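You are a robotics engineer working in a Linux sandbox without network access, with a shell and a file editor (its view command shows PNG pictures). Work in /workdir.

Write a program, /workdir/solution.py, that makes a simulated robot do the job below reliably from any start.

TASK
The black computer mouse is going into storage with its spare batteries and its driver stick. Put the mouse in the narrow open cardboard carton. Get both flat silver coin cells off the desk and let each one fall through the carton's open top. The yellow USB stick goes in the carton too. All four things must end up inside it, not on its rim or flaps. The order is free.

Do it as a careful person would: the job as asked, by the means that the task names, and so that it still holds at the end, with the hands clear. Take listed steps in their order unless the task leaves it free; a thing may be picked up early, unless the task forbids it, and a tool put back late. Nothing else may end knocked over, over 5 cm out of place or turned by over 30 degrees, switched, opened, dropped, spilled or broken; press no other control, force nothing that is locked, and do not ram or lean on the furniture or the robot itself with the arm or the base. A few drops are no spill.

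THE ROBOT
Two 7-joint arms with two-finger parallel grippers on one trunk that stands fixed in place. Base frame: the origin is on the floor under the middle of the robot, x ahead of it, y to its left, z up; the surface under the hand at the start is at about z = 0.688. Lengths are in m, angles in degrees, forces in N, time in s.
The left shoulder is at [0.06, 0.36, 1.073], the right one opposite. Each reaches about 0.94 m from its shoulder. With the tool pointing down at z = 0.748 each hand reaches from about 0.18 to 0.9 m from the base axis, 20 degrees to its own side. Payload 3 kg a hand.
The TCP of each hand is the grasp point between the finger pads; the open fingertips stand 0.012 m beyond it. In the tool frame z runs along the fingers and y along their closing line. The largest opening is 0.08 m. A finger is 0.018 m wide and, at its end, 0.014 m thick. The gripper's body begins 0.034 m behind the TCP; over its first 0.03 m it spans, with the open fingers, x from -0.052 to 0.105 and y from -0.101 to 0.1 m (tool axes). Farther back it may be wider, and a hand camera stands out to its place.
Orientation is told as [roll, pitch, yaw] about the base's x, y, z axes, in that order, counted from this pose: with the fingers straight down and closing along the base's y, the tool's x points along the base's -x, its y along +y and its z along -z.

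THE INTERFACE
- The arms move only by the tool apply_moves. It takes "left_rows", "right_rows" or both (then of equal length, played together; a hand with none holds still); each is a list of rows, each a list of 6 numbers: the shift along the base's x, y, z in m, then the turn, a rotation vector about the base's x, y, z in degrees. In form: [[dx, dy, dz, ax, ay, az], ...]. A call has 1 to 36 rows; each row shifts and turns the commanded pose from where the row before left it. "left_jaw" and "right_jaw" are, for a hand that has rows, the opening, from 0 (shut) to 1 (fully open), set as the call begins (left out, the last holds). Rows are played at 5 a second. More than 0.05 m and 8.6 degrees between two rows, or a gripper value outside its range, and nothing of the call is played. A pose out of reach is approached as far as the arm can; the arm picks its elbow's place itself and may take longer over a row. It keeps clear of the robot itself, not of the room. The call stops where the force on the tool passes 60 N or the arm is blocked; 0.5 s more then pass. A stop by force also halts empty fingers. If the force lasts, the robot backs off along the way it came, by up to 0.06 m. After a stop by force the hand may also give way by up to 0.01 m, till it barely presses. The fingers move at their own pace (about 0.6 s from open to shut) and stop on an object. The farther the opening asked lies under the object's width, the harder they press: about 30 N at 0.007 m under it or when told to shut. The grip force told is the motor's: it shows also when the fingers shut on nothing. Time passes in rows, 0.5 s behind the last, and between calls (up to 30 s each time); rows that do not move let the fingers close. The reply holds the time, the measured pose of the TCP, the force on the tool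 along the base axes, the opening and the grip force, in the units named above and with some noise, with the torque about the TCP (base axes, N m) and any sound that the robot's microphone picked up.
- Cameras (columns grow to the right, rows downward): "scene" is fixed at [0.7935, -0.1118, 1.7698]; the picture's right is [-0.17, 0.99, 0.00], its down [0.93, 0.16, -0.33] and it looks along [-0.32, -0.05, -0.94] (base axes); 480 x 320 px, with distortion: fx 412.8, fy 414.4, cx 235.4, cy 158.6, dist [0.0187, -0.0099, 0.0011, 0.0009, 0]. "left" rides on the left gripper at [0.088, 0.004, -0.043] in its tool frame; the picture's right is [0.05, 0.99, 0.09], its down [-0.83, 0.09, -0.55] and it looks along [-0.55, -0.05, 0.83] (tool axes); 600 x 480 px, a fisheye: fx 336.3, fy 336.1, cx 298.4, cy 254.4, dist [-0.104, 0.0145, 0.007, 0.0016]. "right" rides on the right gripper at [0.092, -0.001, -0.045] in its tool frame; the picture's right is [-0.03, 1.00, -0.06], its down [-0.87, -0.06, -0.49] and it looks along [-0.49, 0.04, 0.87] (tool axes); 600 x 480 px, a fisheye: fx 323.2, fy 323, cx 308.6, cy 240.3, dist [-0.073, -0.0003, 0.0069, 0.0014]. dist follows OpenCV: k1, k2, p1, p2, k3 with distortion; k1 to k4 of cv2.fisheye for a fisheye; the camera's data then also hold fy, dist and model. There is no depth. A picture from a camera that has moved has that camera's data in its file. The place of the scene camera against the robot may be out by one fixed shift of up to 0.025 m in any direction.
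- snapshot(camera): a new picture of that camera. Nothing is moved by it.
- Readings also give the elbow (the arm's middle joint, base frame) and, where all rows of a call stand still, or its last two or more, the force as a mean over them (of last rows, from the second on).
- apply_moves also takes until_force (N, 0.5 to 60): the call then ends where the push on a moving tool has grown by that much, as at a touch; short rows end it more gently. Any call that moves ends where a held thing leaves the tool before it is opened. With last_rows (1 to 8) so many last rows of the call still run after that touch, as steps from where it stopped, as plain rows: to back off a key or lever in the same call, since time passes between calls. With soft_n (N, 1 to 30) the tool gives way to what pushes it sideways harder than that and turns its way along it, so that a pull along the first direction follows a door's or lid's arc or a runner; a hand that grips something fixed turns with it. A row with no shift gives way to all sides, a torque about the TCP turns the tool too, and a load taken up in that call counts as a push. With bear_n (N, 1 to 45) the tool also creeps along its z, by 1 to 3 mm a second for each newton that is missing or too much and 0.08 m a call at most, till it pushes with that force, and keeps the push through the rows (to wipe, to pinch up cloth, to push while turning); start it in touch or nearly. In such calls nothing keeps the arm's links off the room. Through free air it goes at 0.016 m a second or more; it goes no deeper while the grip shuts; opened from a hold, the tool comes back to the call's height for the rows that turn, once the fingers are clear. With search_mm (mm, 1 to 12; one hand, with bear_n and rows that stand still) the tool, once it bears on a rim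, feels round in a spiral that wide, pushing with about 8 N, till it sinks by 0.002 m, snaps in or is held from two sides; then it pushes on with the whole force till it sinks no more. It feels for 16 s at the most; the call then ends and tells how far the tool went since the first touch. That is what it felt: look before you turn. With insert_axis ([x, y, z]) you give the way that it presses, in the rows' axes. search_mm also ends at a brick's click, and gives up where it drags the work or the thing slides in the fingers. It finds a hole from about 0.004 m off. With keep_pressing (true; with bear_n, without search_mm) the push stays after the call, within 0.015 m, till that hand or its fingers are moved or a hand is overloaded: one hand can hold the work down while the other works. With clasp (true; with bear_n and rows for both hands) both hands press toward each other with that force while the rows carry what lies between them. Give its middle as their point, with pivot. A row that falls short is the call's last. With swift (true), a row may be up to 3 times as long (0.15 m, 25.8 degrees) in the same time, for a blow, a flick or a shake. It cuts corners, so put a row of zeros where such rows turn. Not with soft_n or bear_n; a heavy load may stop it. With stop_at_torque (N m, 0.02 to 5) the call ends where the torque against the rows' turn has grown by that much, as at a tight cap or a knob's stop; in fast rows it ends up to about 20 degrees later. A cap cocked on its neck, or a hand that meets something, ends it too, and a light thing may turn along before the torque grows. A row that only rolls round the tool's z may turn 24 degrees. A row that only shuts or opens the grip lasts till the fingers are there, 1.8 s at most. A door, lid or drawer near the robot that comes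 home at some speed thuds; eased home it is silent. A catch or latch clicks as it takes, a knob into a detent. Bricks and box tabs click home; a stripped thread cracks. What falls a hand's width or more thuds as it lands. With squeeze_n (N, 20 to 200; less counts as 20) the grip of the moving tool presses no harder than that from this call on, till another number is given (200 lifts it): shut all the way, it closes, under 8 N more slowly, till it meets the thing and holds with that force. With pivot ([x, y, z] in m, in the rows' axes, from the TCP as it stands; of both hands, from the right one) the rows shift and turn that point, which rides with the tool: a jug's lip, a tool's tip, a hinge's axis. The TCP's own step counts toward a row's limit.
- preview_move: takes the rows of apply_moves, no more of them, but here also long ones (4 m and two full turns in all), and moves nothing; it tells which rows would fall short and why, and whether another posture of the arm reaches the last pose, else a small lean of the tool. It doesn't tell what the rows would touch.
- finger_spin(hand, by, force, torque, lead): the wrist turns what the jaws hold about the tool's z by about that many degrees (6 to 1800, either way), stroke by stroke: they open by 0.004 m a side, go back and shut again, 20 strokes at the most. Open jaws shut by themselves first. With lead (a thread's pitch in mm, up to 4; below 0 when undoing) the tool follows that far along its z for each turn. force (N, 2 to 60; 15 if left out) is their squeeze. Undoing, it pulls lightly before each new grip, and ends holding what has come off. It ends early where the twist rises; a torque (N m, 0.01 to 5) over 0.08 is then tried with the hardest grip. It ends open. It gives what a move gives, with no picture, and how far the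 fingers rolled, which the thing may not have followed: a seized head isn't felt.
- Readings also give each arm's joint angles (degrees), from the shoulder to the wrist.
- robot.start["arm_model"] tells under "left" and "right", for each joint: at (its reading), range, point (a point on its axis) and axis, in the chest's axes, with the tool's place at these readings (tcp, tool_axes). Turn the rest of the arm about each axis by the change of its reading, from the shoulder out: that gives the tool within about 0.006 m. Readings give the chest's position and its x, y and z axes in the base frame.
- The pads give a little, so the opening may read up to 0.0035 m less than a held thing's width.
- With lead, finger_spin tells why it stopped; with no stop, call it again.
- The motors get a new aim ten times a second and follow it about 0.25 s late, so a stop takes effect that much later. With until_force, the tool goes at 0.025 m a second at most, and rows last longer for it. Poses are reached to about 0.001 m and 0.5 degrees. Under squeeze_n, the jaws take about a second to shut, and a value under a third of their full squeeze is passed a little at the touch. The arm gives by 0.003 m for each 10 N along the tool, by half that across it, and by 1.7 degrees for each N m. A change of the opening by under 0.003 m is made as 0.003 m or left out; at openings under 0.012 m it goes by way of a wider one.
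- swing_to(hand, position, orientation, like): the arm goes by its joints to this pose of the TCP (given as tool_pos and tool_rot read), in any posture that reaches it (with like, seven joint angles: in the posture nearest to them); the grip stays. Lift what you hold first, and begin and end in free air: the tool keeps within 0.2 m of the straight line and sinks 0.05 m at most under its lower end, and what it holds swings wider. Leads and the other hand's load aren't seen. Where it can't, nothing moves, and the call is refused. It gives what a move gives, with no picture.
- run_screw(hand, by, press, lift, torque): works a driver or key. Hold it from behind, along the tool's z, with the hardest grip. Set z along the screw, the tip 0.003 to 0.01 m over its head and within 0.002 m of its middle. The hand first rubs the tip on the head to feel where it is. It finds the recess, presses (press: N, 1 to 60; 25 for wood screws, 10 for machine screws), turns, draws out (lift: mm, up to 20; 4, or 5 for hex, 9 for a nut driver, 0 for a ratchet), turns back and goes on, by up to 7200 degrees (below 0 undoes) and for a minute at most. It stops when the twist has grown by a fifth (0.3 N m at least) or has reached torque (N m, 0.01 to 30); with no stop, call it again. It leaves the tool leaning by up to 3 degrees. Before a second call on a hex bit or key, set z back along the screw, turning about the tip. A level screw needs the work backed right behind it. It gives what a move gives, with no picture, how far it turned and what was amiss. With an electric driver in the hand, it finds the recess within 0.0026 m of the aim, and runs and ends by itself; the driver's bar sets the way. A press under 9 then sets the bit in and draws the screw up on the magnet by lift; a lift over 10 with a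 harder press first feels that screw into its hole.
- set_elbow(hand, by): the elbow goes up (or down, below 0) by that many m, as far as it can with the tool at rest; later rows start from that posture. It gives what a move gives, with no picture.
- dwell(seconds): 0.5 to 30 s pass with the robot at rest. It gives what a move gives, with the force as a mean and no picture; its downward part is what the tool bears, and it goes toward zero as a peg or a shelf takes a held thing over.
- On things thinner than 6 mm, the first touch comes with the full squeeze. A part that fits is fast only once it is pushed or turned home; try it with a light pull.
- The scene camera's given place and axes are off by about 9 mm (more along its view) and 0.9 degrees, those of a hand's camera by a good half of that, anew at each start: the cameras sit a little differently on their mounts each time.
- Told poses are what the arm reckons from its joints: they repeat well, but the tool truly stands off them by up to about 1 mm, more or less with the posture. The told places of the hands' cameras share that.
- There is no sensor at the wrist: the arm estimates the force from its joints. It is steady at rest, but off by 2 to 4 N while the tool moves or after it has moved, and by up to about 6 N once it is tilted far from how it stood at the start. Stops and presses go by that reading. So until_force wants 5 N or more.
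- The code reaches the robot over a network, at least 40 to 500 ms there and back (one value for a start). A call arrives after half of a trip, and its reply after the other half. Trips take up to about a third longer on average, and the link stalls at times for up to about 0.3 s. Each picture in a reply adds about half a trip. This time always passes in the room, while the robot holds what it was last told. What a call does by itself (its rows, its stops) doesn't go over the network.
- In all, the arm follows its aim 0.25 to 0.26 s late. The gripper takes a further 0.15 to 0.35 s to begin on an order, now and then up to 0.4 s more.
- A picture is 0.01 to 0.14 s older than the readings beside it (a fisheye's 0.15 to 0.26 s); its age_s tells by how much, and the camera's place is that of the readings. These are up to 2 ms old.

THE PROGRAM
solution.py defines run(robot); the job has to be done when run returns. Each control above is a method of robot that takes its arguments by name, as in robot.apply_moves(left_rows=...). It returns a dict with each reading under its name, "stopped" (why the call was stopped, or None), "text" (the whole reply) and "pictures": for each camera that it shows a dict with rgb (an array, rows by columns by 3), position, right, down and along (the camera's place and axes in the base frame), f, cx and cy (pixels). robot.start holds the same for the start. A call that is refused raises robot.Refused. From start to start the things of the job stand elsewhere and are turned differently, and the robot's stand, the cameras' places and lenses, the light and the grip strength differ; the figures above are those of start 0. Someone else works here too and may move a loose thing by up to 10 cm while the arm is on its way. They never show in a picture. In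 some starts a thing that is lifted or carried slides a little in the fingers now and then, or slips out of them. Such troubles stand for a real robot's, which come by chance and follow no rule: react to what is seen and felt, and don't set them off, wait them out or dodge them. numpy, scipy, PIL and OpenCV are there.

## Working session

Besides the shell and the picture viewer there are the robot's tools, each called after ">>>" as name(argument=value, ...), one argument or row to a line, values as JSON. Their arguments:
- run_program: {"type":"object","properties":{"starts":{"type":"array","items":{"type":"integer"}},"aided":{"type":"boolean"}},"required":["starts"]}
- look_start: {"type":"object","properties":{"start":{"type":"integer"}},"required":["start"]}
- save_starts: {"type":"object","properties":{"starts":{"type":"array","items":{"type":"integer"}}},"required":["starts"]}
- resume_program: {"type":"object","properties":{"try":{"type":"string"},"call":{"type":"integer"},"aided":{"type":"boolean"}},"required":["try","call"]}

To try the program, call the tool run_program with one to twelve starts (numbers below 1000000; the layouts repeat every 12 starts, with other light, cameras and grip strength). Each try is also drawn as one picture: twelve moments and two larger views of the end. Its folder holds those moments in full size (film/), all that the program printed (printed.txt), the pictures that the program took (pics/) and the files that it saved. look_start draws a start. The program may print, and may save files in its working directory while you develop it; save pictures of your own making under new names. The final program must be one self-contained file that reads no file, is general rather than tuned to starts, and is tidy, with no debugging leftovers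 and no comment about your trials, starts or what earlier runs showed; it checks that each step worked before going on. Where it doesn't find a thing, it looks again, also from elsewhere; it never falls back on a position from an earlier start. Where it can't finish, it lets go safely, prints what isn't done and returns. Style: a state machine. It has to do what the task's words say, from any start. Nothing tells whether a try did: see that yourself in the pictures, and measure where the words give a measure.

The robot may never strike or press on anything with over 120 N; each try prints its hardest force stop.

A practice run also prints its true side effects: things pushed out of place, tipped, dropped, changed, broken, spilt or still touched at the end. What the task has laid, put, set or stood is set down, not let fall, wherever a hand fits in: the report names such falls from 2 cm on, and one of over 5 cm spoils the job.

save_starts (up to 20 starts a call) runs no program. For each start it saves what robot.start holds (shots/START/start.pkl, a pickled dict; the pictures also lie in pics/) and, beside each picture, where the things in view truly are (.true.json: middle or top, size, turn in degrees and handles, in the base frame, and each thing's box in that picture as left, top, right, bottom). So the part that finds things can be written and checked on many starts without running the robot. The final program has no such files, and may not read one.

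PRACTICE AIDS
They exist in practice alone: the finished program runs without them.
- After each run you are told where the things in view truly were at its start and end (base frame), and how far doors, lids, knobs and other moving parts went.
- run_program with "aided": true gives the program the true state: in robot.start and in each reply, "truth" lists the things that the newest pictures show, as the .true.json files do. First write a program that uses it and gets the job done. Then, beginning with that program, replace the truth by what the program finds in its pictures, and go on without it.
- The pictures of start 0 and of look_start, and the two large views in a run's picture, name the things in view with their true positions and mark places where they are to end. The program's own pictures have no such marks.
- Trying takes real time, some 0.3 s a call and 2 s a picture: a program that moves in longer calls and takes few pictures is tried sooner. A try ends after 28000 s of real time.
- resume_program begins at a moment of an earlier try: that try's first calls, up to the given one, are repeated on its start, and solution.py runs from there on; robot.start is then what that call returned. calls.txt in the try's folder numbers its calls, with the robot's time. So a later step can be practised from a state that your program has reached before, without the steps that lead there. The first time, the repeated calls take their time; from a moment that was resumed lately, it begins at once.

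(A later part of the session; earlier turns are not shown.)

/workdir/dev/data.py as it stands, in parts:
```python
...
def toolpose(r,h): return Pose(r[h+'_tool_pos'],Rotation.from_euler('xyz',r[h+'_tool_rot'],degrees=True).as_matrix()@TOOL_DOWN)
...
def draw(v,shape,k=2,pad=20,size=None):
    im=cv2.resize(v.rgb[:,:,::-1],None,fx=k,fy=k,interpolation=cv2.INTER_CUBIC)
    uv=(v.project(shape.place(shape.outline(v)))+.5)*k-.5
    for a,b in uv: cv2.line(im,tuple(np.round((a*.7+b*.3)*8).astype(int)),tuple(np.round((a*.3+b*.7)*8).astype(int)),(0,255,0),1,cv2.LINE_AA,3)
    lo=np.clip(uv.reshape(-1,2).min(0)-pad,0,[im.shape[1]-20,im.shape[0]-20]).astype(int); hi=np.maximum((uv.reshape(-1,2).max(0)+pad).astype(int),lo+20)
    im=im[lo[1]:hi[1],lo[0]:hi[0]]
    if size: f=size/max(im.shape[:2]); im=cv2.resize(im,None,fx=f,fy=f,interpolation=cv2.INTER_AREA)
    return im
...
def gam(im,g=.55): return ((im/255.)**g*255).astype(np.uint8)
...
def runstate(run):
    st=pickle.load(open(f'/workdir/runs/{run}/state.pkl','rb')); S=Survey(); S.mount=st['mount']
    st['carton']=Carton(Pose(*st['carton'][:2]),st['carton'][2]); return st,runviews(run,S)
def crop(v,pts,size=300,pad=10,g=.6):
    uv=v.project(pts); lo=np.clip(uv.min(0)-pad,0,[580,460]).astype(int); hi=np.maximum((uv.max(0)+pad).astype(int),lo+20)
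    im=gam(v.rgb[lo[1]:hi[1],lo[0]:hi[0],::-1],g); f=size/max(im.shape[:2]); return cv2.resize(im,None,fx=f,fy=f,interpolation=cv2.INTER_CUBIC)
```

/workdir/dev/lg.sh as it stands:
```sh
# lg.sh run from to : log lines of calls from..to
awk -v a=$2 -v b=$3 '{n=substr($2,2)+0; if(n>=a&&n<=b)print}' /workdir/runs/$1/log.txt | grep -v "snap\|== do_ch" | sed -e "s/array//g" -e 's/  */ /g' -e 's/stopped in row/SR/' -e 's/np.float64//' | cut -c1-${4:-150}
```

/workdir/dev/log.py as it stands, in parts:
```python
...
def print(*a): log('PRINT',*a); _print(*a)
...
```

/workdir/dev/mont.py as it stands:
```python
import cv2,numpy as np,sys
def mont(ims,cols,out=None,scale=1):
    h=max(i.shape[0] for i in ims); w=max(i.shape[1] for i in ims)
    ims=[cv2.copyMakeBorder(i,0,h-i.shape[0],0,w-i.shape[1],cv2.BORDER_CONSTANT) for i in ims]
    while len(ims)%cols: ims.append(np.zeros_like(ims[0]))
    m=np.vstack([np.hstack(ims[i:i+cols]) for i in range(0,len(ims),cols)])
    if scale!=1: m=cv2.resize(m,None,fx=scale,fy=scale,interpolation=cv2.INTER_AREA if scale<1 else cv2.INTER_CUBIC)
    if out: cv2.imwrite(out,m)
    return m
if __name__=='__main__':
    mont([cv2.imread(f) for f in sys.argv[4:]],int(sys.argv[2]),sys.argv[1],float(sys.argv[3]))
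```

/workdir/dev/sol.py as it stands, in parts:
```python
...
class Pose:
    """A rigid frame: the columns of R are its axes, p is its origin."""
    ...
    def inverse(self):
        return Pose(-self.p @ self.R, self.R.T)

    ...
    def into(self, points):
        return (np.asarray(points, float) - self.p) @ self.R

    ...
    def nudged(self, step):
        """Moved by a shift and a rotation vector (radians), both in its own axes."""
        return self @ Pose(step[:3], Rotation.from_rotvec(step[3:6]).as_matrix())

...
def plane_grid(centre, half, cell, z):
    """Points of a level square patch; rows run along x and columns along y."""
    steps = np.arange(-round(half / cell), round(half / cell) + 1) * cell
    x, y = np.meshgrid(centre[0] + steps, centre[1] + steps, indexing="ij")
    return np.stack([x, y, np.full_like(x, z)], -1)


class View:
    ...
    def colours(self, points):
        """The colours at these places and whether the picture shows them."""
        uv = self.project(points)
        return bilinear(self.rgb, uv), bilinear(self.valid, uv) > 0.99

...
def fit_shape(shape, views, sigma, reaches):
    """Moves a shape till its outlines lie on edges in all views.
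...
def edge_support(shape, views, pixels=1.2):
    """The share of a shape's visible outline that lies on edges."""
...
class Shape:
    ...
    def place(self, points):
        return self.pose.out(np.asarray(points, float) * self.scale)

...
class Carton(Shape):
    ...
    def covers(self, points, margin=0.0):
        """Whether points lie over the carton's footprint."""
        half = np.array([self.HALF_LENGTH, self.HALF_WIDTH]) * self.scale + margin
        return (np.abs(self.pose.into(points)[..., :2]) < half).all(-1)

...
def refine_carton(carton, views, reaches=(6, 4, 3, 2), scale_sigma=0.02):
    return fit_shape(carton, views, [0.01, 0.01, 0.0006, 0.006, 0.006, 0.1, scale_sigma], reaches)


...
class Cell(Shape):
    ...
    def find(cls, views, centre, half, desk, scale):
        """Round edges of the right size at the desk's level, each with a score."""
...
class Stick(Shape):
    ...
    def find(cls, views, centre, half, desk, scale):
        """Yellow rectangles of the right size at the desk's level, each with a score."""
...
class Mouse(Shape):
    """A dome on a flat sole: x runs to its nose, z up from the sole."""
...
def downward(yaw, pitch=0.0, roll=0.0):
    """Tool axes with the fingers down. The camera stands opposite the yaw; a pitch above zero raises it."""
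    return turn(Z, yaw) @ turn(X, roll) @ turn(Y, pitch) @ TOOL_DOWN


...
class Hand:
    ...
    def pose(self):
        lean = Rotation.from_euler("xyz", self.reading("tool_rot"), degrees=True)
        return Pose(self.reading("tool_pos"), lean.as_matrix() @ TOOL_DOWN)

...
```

>>> resume_program(
  try="010_start0",
  call=150,
  aided=true,
)

```text
start 0: the program ran to its end; ended at 432 s after 73 calls; force stops 0; side effects: the hand isn't clear of mouse; picture: runs/014_start0/film.png
truly, at the start (base frame, m): mouse middle [0.517, -0.54, 0.709], turned -86.0 degrees; open game pad carton middle [0.673, 0.11, 0.787], turned 178.0 degrees; old coin cell middle [0.497, 0.098, 0.692], turned 3.0 degrees; coin cell middle [0.57, 0.117, 0.692], turned 112.0 degrees; usb stick middle [0.577, -0.029, 0.695], turned -53.0 degrees; monitor screen middle [0.824, -0.46, 0.923], turned to -0.0 degrees (shut -4.0, open 16.0); front keyboard h key middle [0.549, -0.26, 0.715], slid to -0.0 (shut 0.0, open 0.003); front keyboard n key middle [0.532, -0.27, 0.715], slid to -0.0 (shut 0.0, open 0.003); front keyboard b key middle [0.531, -0.252, 0.715], slid to -0.0 (shut 0.0, open 0.003); front keyboard j key middle [0.55, -0.278, 0.715], slid to -0.0 (shut 0.0, open 0.003); front keyboard space key middle [0.514, -0.256, 0.716], slid to -0.0 (shut 0.0, open 0.003); front keyboard y key middle [0.567, -0.255, 0.716], slid to -0.0 (shut 0.0, open 0.003); front keyboard g key middle [0.548, -0.243, 0.715], slid to -0.0 (shut 0.0, open 0.003); front keyboard u key middle [0.568, -0.272, 0.716], slid to -0.0 (shut 0.0, open 0.003); front keyboard m key middle [0.533, -0.288, 0.715], slid to -0.0 (shut 0.0, open 0.003); front keyboard v key middle [0.53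, -0.235, 0.715], slid to -0.0 (shut 0.0, open 0.003)
truly, at the end (base frame, m): mouse middle [0.517, -0.538, 0.709], turned -86.0 degrees; open game pad carton middle [0.673, 0.11, 0.787], turned 178.0 degrees; old coin cell middle [0.672, 0.13, 0.698], turned 108.0 degrees; coin cell middle [0.656, 0.138, 0.696], turned 4.0 degrees; usb stick middle [0.667, 0.102, 0.698], turned 124.0 degrees; mouse right button middle [0.552, -0.55, 0.714], slid to -0.0 (shut 0.0, open 0.001); mouse left button middle [0.55, -0.522, 0.714], slid to -0.0 (shut 0.0, open 0.001); front keyboard right arrow key middle [0.525, -0.448, 0.716], slid to -0.0 (shut 0.0, open 0.003); front keyboard page down key middle [0.578, -0.444, 0.716], slid to -0.0 (shut 0.0, open 0.003); front keyboard page up key middle [0.595, -0.443, 0.716], slid to -0.0 (shut 0.0, open 0.003); front keyboard up arrow key middle [0.541, -0.429, 0.715], slid to -0.0 (shut 0.0, open 0.003); front keyboard down arrow key middle [0.524, -0.43, 0.716], slid to -0.0 (shut 0.0, open 0.003); front keyboard end key middle [0.577, -0.427, 0.716], slid to -0.0 (shut 0.0, open 0.003); grey game pad right stick middle [0.653, -0.557, 0.739], turned to -0.0 degrees (shut -22.0, open 22.0); game pad middle [0.652, -0.538, 0.725], turned -100.0 degrees; front keyboard pause key middle [0.613, -0.442, 0.716], slid to -0.0 (shut 0.0, open 0.003)
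truly, parts that move: monitor screen turns from -4 (shut) to 16 (open) degrees: -0 at the start, -0 to -0 on the way, -0 at the end; front keyboard h key slides from 0 (shut) to 3 (open) mm: -0 at the start, -0 to -0 on the way, -0 at the end; front keyboard n key slides from 0 (shut) to 3 (open) mm: -0 at the start, -0 to -0 on the way, -0 at the end; front keyboard b key slides from 0 (shut) to 3 (open) mm: -0 at the start, -0 to -0 on the way, -0 at the end; front keyboard j key slides from 0 (shut) to 3 (open) mm: -0 at the start, -0 to -0 on the way, -0 at the end; front keyboard space key slides from 0 (shut) to 3 (open) mm: -0 at the start, -0 to -0 on the way, -0 at the end; front keyboard y key slides from 0 (shut) to 3 (open) mm: -0 at the start, -0 to -0 on the way, -0 at the end; front keyboard g key slides from 0 (shut) to 3 (open) mm: -0 at the start, -0 to -0 on the way, -0 at the end
1.0
x -16.2 ztip 3.5 -> x -16.1 ztip 3.5 w 67.7 F [ 0.4 -0.7 -0.3]
x -16.1 ztip 6.9 -> x -16.3 ztip 7.2 w 65.2 F [-0.2 -1.  -0.4]
x -15.7 ztip 11.0 -> x -15.9 ztip 10.9 w 62.6 F [ 1.1  0.4 -1.1]
x -16.8 ztip 15.6 -> x -16.9 ztip 15.4 w 59.6 F [-0.1  0.   0.7]
x -15.7 ztip 20.2 -> x -15.6 ztip 20.1 w 55.9 F [0.3 0.6 0.1]
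x -5.9 ztip 3.3 -> x -5.4 ztip 3.2 w 67.8 F [ 0.5  0.1 -0.1]
x -5.9 ztip 8.4 -> x -6.0 ztip 8.3 w 64.0 F [0.1 0.2 0. ]
x 0.0 ztip 3.4 -> x 0.0 ztip 3.3 w 67.0 F [-0.1  0.   0. ]
x 5.9 ztip 2.6 -> x 5.8 ztip 2.5 w 65.8 F [ 0.1 -0.3  0.2]
x 6.7 ztip 7.5 -> x 6.7 ztip 7.3 w 61.3 F [ 0.1 -0.1 -0.2]
x 14.7 ztip 3.3 -> x 14.7 ztip 3.1 w 61.7 F [0.2 0.2 0. ]
x 25.9 ztip 2.8 -> x 25.8 ztip 2.6 w 57.8 F [ 0.2  0.  -0.1]
```

```bash
cd /workdir
cat > dev/t.py <<'E'
from data import *
import re
ims=[]
for run in ('010_start0','010_start7'):
    st,V=runstate(run); c=st['carton']
    L=open(f'/workdir/runs/{run}/log.txt').read()
    for m in re.finditer(r'do_verify.*?snap (\d+)',L,re.S):
        v=V[int(m.group(1))]; print(c.pose.into(v.pose.p)); ims.append(crop(v,c.points,380,g=.5))
mont(ims,4,'/workdir/dev/a.png')
E
python dev/t.py
```

```text
[ 0.0009 -0.0034  0.3183]
[ 0.0013 -0.0028  0.3173]
[ 0.0012 -0.0026  0.3173]
[ 0.0014 -0.0032  0.3175]
[-0.004  -0.0064  0.3413]
[-0.0043 -0.0061  0.3413]
[-0.0031 -0.0049  0.3394]
```

View /workdir/dev/a.png

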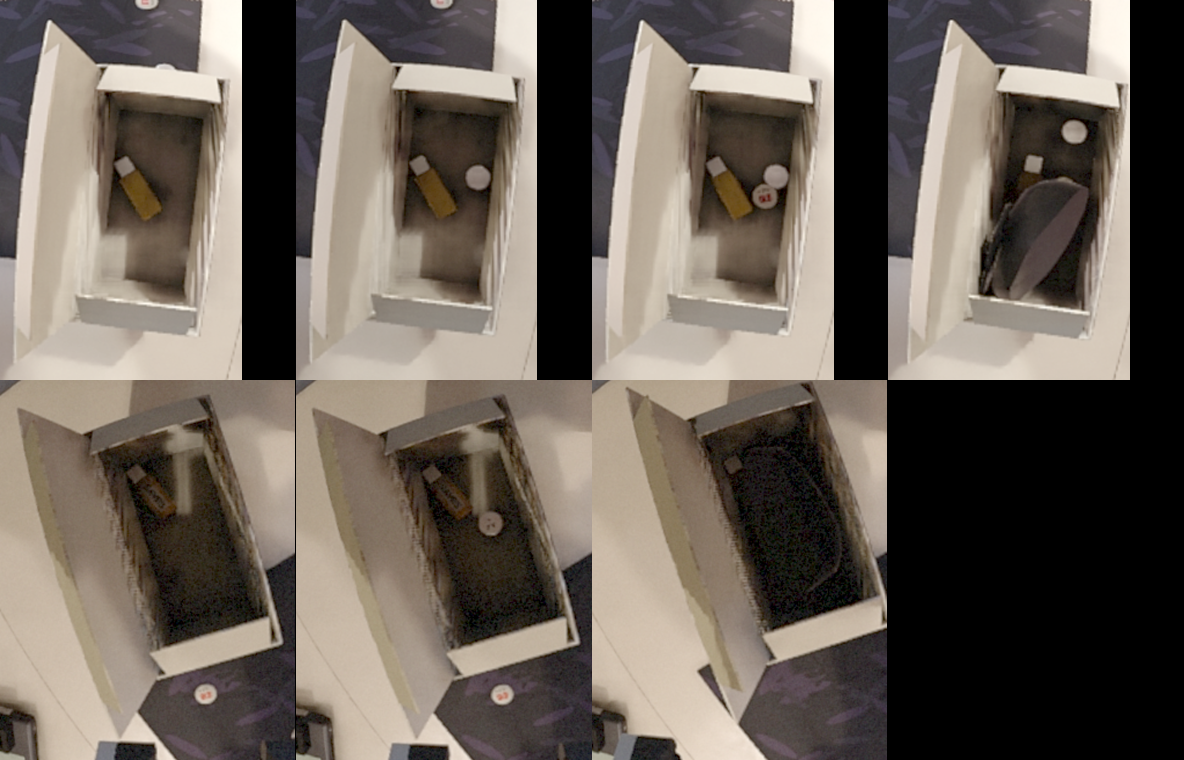

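```bash
cd /workdir && cat > dev/t_in.py <<'E'
from data import *
import re
for run in sys.argv[1:]:
    st,V=runstate(run); c=st['carton']
    L=open(f'/workdir/runs/{run}/log.txt').read(); prev=None
    for m in re.finditer(r'do_verify.*?snap (\d+)',L,re.S):
        v=V[int(m.group(1))]
        c2=refine_carton(c,[v],(20,12,6,4,3,2),0.001)
        fl=c2.place(plane_grid((0,0),1,.05,0.003)*[.062,.028,1]).reshape(-1,3)
        rgb=v.colours(fl)[0].astype(np.float32); sh=cv2.blur((rgb/v.white).mean(1).reshape(41,41),(3,3))
        out=''
        if prev is not None: out='darker %.2f %.2f changed %.2f'%((sh<.7*prev).mean(),(sh<.5*prev).mean(),(np.abs(np.log((sh+.005)/(prev+.005)))>.3).mean())
        prev=sh; w=v.white; res=[]
        for k in (None,6):
            if k: v.white=w*min(1,k*float(np.median(sh))+.05)
            for kind in (Cell,Stick):
                res.append([round(s,2) for t,s in kind.find([v],c2.pose.p,.09,st['desk']+.003,c.scale) if c2.covers(t.pose.p)])
        print(run,'sup %.2f %.2f'%(edge_support(c,[v]),edge_support(c2,[v])),np.round(1e3*(c2.pose.p-c.pose.p)),'med %.3f'%np.median(sh),res,out)
E
python dev/t_in.py 010_start0 010_start7
```

```text
010_start0 sup 0.76 0.72 [ 1. -1. -0.] med 0.081 [[], [], [0.52, 0.5], [0.79]] 
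010_start0 sup 0.68 0.71 [-0. -1. -0.] med 0.078 [[0.96], [], [0.96], [0.79]] darker 0.15 0.01 changed 0.23
010_start0 sup 0.78 0.69 [ 1. -1. -0.] med 0.095 [[0.9, 0.83], [0.68], [0.91, 0.84], [0.78]] darker 0.02 0.00 changed 0.15
010_start0 sup 0.44 0.71 [ 1.  3. -0.] med 0.040 [[0.97, 0.6], [], [0.98, 0.63], []] darker 0.71 0.51 changed 0.85
010_start7 sup 0.66 0.61 [-1.  1. -0.] med 0.040 [[], [], [0.5], []] 
010_start7 sup 0.66 0.64 [-1.  1. -0.] med 0.037 [[0.91], [], [0.92], []] darker 0.08 0.01 changed 0.18
010_start7 sup 0.35 0.60 [  3. -12.  -0.] med 0.013 [[], [], [], [0.33]] darker 0.87 0.76 changed 0.88
```

```bash
cd /workdir && sed -i 's/for k in (None,6):/for k in (2,4):/; s/if k: v.white=.*/v.white=k*np.median(rgb,0)+k*4/' dev/t_in.py && python dev/t_in.py 010_start0 010_start7 | cut -c1-150
```

```text
010_start0 sup 0.76 0.72 [ 1. -1. -0.] med 0.081 [[0.54, 0.52, 0.51], [0.41], [0.53, 0.5], [0.78]] 
010_start0 sup 0.68 0.71 [-0. -1. -0.] med 0.078 [[0.96, 0.51], [0.66], [0.96], [0.78]] darker 0.15 0.01 changed 0.23
010_start0 sup 0.78 0.69 [ 1. -1. -0.] med 0.095 [[0.91, 0.85, 0.52, 0.51], [0.8], [0.91, 0.85], [0.73]] darker 0.02 0.00 changed 0.15
010_start0 sup 0.44 0.71 [ 1.  3. -0.] med 0.040 [[0.98, 0.63], [], [0.98, 0.63], []] darker 0.71 0.51 changed 0.85
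010_start7 sup 0.66 0.61 [-1.  1. -0.] med 0.040 [[0.51], [], [0.5], []] 
010_start7 sup 0.66 0.64 [-1.  1. -0.] med 0.037 [[0.92], [], [0.92], []] darker 0.08 0.01 changed 0.18
010_start7 sup 0.35 0.60 [  3. -12.  -0.] med 0.013 [[], [], [], []] darker 0.87 0.76 changed 0.88
```

```bash
cd /workdir && cat > dev/t_in.py <<'E'
from data import *
import re
ims=[]
for run in sys.argv[1:]:
    st,V=runstate(run); c=st['carton']
    L=open(f'/workdir/runs/{run}/log.txt').read(); prev=None
    for m in re.finditer(r'do_verify.*?snap (\d+)',L,re.S):
        v=V[int(m.group(1))]
        c2=refine_carton(c,[v],(20,12,6,4,3,2),0.001)
        fl=c2.place(plane_grid((0,0),1,.05,0.003)*[.062,.028,1])
        f=cv2.blur(v.colours(fl)[0]/v.white,(5,3))+.004
        warm=np.log(f[...,:2].mean(2)/f[...,2]); warm-=np.median(warm); sh=f.mean(2)
        print(run,[round((warm>t).mean(),3) for t in (.2,.3,.4,.5)],[round((np.log(f[...,0]/f[...,2])-np.median(np.log(f[...,0]/f[...,2]))>t).mean(),3) for t in (.3,.4,.5,.6)], None if prev is None else round((sh<.7*prev).mean(),2)); prev=sh
        ims+= [cv2.resize(np.hstack([gam(np.clip(f*255*3,0,255),.6)[:,:,::-1],np.dstack([np.clip(warm*200+60,0,255).astype(np.uint8)]*3)]),(200,220))]
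mont(ims,7,'/workdir/dev/a.png')
E
python dev/t_in.py 010_start0 010_start7 | sed 's/np.float64//g'
```

```text
010_start0 [(0.131), (0.117), (0.112), (0.102)] [(0.12), (0.115), (0.106), (0.099)] None
010_start0 [(0.128), (0.119), (0.111), (0.106)] [(0.122), (0.114), (0.109), (0.101)] 0.12
010_start0 [(0.127), (0.118), (0.112), (0.104)] [(0.122), (0.116), (0.107), (0.102)] 0.01
010_start0 [(0.246), (0.08), (0.027), (0.017)] [(0.087), (0.032), (0.022), (0.016)] 0.69
010_start7 [(0.156), (0.064), (0.034), (0.013)] [(0.09), (0.055), (0.034), (0.019)] None
010_start7 [(0.222), (0.102), (0.052), (0.033)] [(0.149), (0.078), (0.05), (0.038)] 0.04
010_start7 [(0.13), (0.065), (0.023), (0.003)] [(0.055), (0.035), (0.018), (0.004)] 0.87
```

View /workdir/dev/a.png

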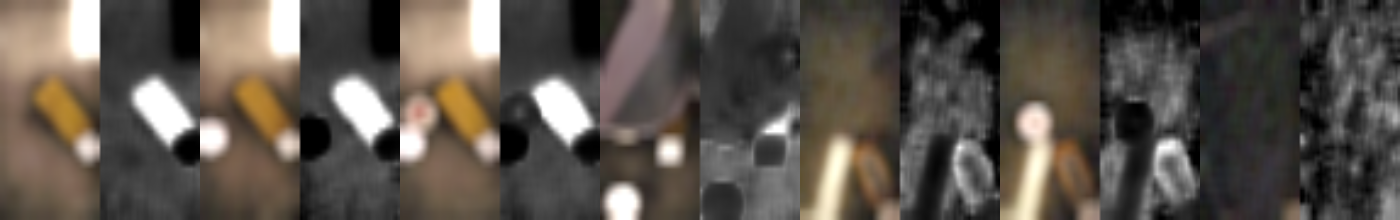

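```bash
cd /workdir && cat > dev/t.py <<'E'
from data import *
st,V=runstate('010_start7'); s=st['carton'].scale; print(s)
def rp(p): return '%s%s'%(np.round(p.p*1e3).tolist(),np.round(Rotation.from_matrix(p.R).as_rotvec(degrees=True)).astype(int).tolist())
ims=[]
for views,h,prior in (([61,62],'right',Pose([.007,0,.016],downward(0))),([63,64],'right',Pose([.007,0,.016],downward(0))),([65,66],'left',Pose([.04,0,.01],downward(180,-90))),([67],'left',Pose([.04,0,.02],downward(180,-90)))):
    vs=[V[i] for i in views if i<len(V)]; tool=toolpose(vs[-1].r,h); print([v.hand for v in vs],[v.r['time'] for v in vs],[(v.T['mouse']['centre'],v.T['mouse']['tilt']) for v in vs if 'mouse' in v.T][:1])
    res=[]; t=time.time()
    for dx,dz,pitch in itertools.product((0,-.008),(0,-.008,-.016),(0,-.2,.2)):
        m=Mouse((tool@prior.inverse()).nudged([dx,0,dz,0,pitch,0]),s)
        f=fit_shape(m,vs,[0.004, 0.001, 0.004, 0.02, 0.1, 0.02, 0.002],(14,9,5,3)); res.append((edge_support(f,vs),f))
    res.sort(key=lambda x:-x[0]); print(time.time()-t)
    for sc,f in res[:3]+res[8:9]: print('  %.2f'%sc,f.place([0,0,.0185]),np.degrees(np.arccos(f.pose.R[2,2])).round(1),np.round(f.pose.into(tool.p)*1e3))
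    ims+=[gam(draw(v,res[0][1],size=380),.6) for v in vs]
mont(ims,4,'/workdir/dev/a.png')
E
python dev/t.py; grep -n "snap 6[0-9]" runs/010_start7/log.txt | tr '\n' ';'
```

```text
1.1342663201314467
['right', 'left'] [518.9, 522.6] [([0.5, 0.073, 1.101], 54)]
1.3168854713439941
  0.85 [0.5003 0.0745 1.1039] 54.5 [12.  0. 33.]
  0.79 [0.5004 0.0782 1.1025] 49.1 [10.  1. 38.]
  0.75 [0.5006 0.0714 1.1021] 54.6 [16.  0. 32.]
  0.57 [0.5005 0.0713 1.1151] 51.3 [ 5.  0. 25.]
['right', 'left'] [523.9, 537.3] [([0.5, 0.073, 1.101], 54)]
1.2220067977905273
  0.45 [ 0.4993 -0.0508  1.2174] 55.3 [16.  0. 12.]
  0.45 [ 0.4996 -0.0432  1.2133] 37.0 [15.  0. 25.]
  0.44 [ 0.4992 -0.0472  1.2184] 58.6 [13. -0. 14.]
  0.38 [ 0.4999 -0.0353  1.2116] 40.7 [10.  1. 31.]
['right', 'left'] [538.6, 548.7] [([0.499, 0.075, 1.098], 56)]
1.3044729232788086
  0.80 [ 0.8725 -0.0143  1.0706] 88.0 [45. -1. 19.]
  0.71 [ 0.8726 -0.0149  1.0704] 88.5 [45. -0. 18.]
  0.69 [ 0.8736 -0.0136  1.068 ] 86.1 [48. -1. 21.]
  0.45 [ 0.872  -0.0275  1.0807] 68.9 [37. -0. 20.]
['left'] [557.0] [([0.871, -0.017, 0.929], 92)]
0.8395242691040039
  0.55 [ 0.8755 -0.0111  0.92  ] 80.2 [54.  0. 29.]
  0.55 [ 0.8737 -0.0199  0.9275] 91.5 [45. -1. 10.]
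  0.54 [ 0.8735 -0.0258  0.932 ] 75.2 [43. -1. 18.]
  0.49 [ 0.8741 -0.0235  0.929 ] 83.9 [45. -2. 13.]
361: 517.5 #294   snap 60 left;362: 518.9 #296   snap 61 right;365: 522.6 #299   snap 62 left;366: 523.9 #301   snap 63 right;373: 537.3 #308   snap 64 left;374: 538.6 #310   snap 65 right;383: 548.7 #316   snap 66 left;388: 557.0 #319   snap 67 left;400: 568.7 #326   snap 68 left;
```

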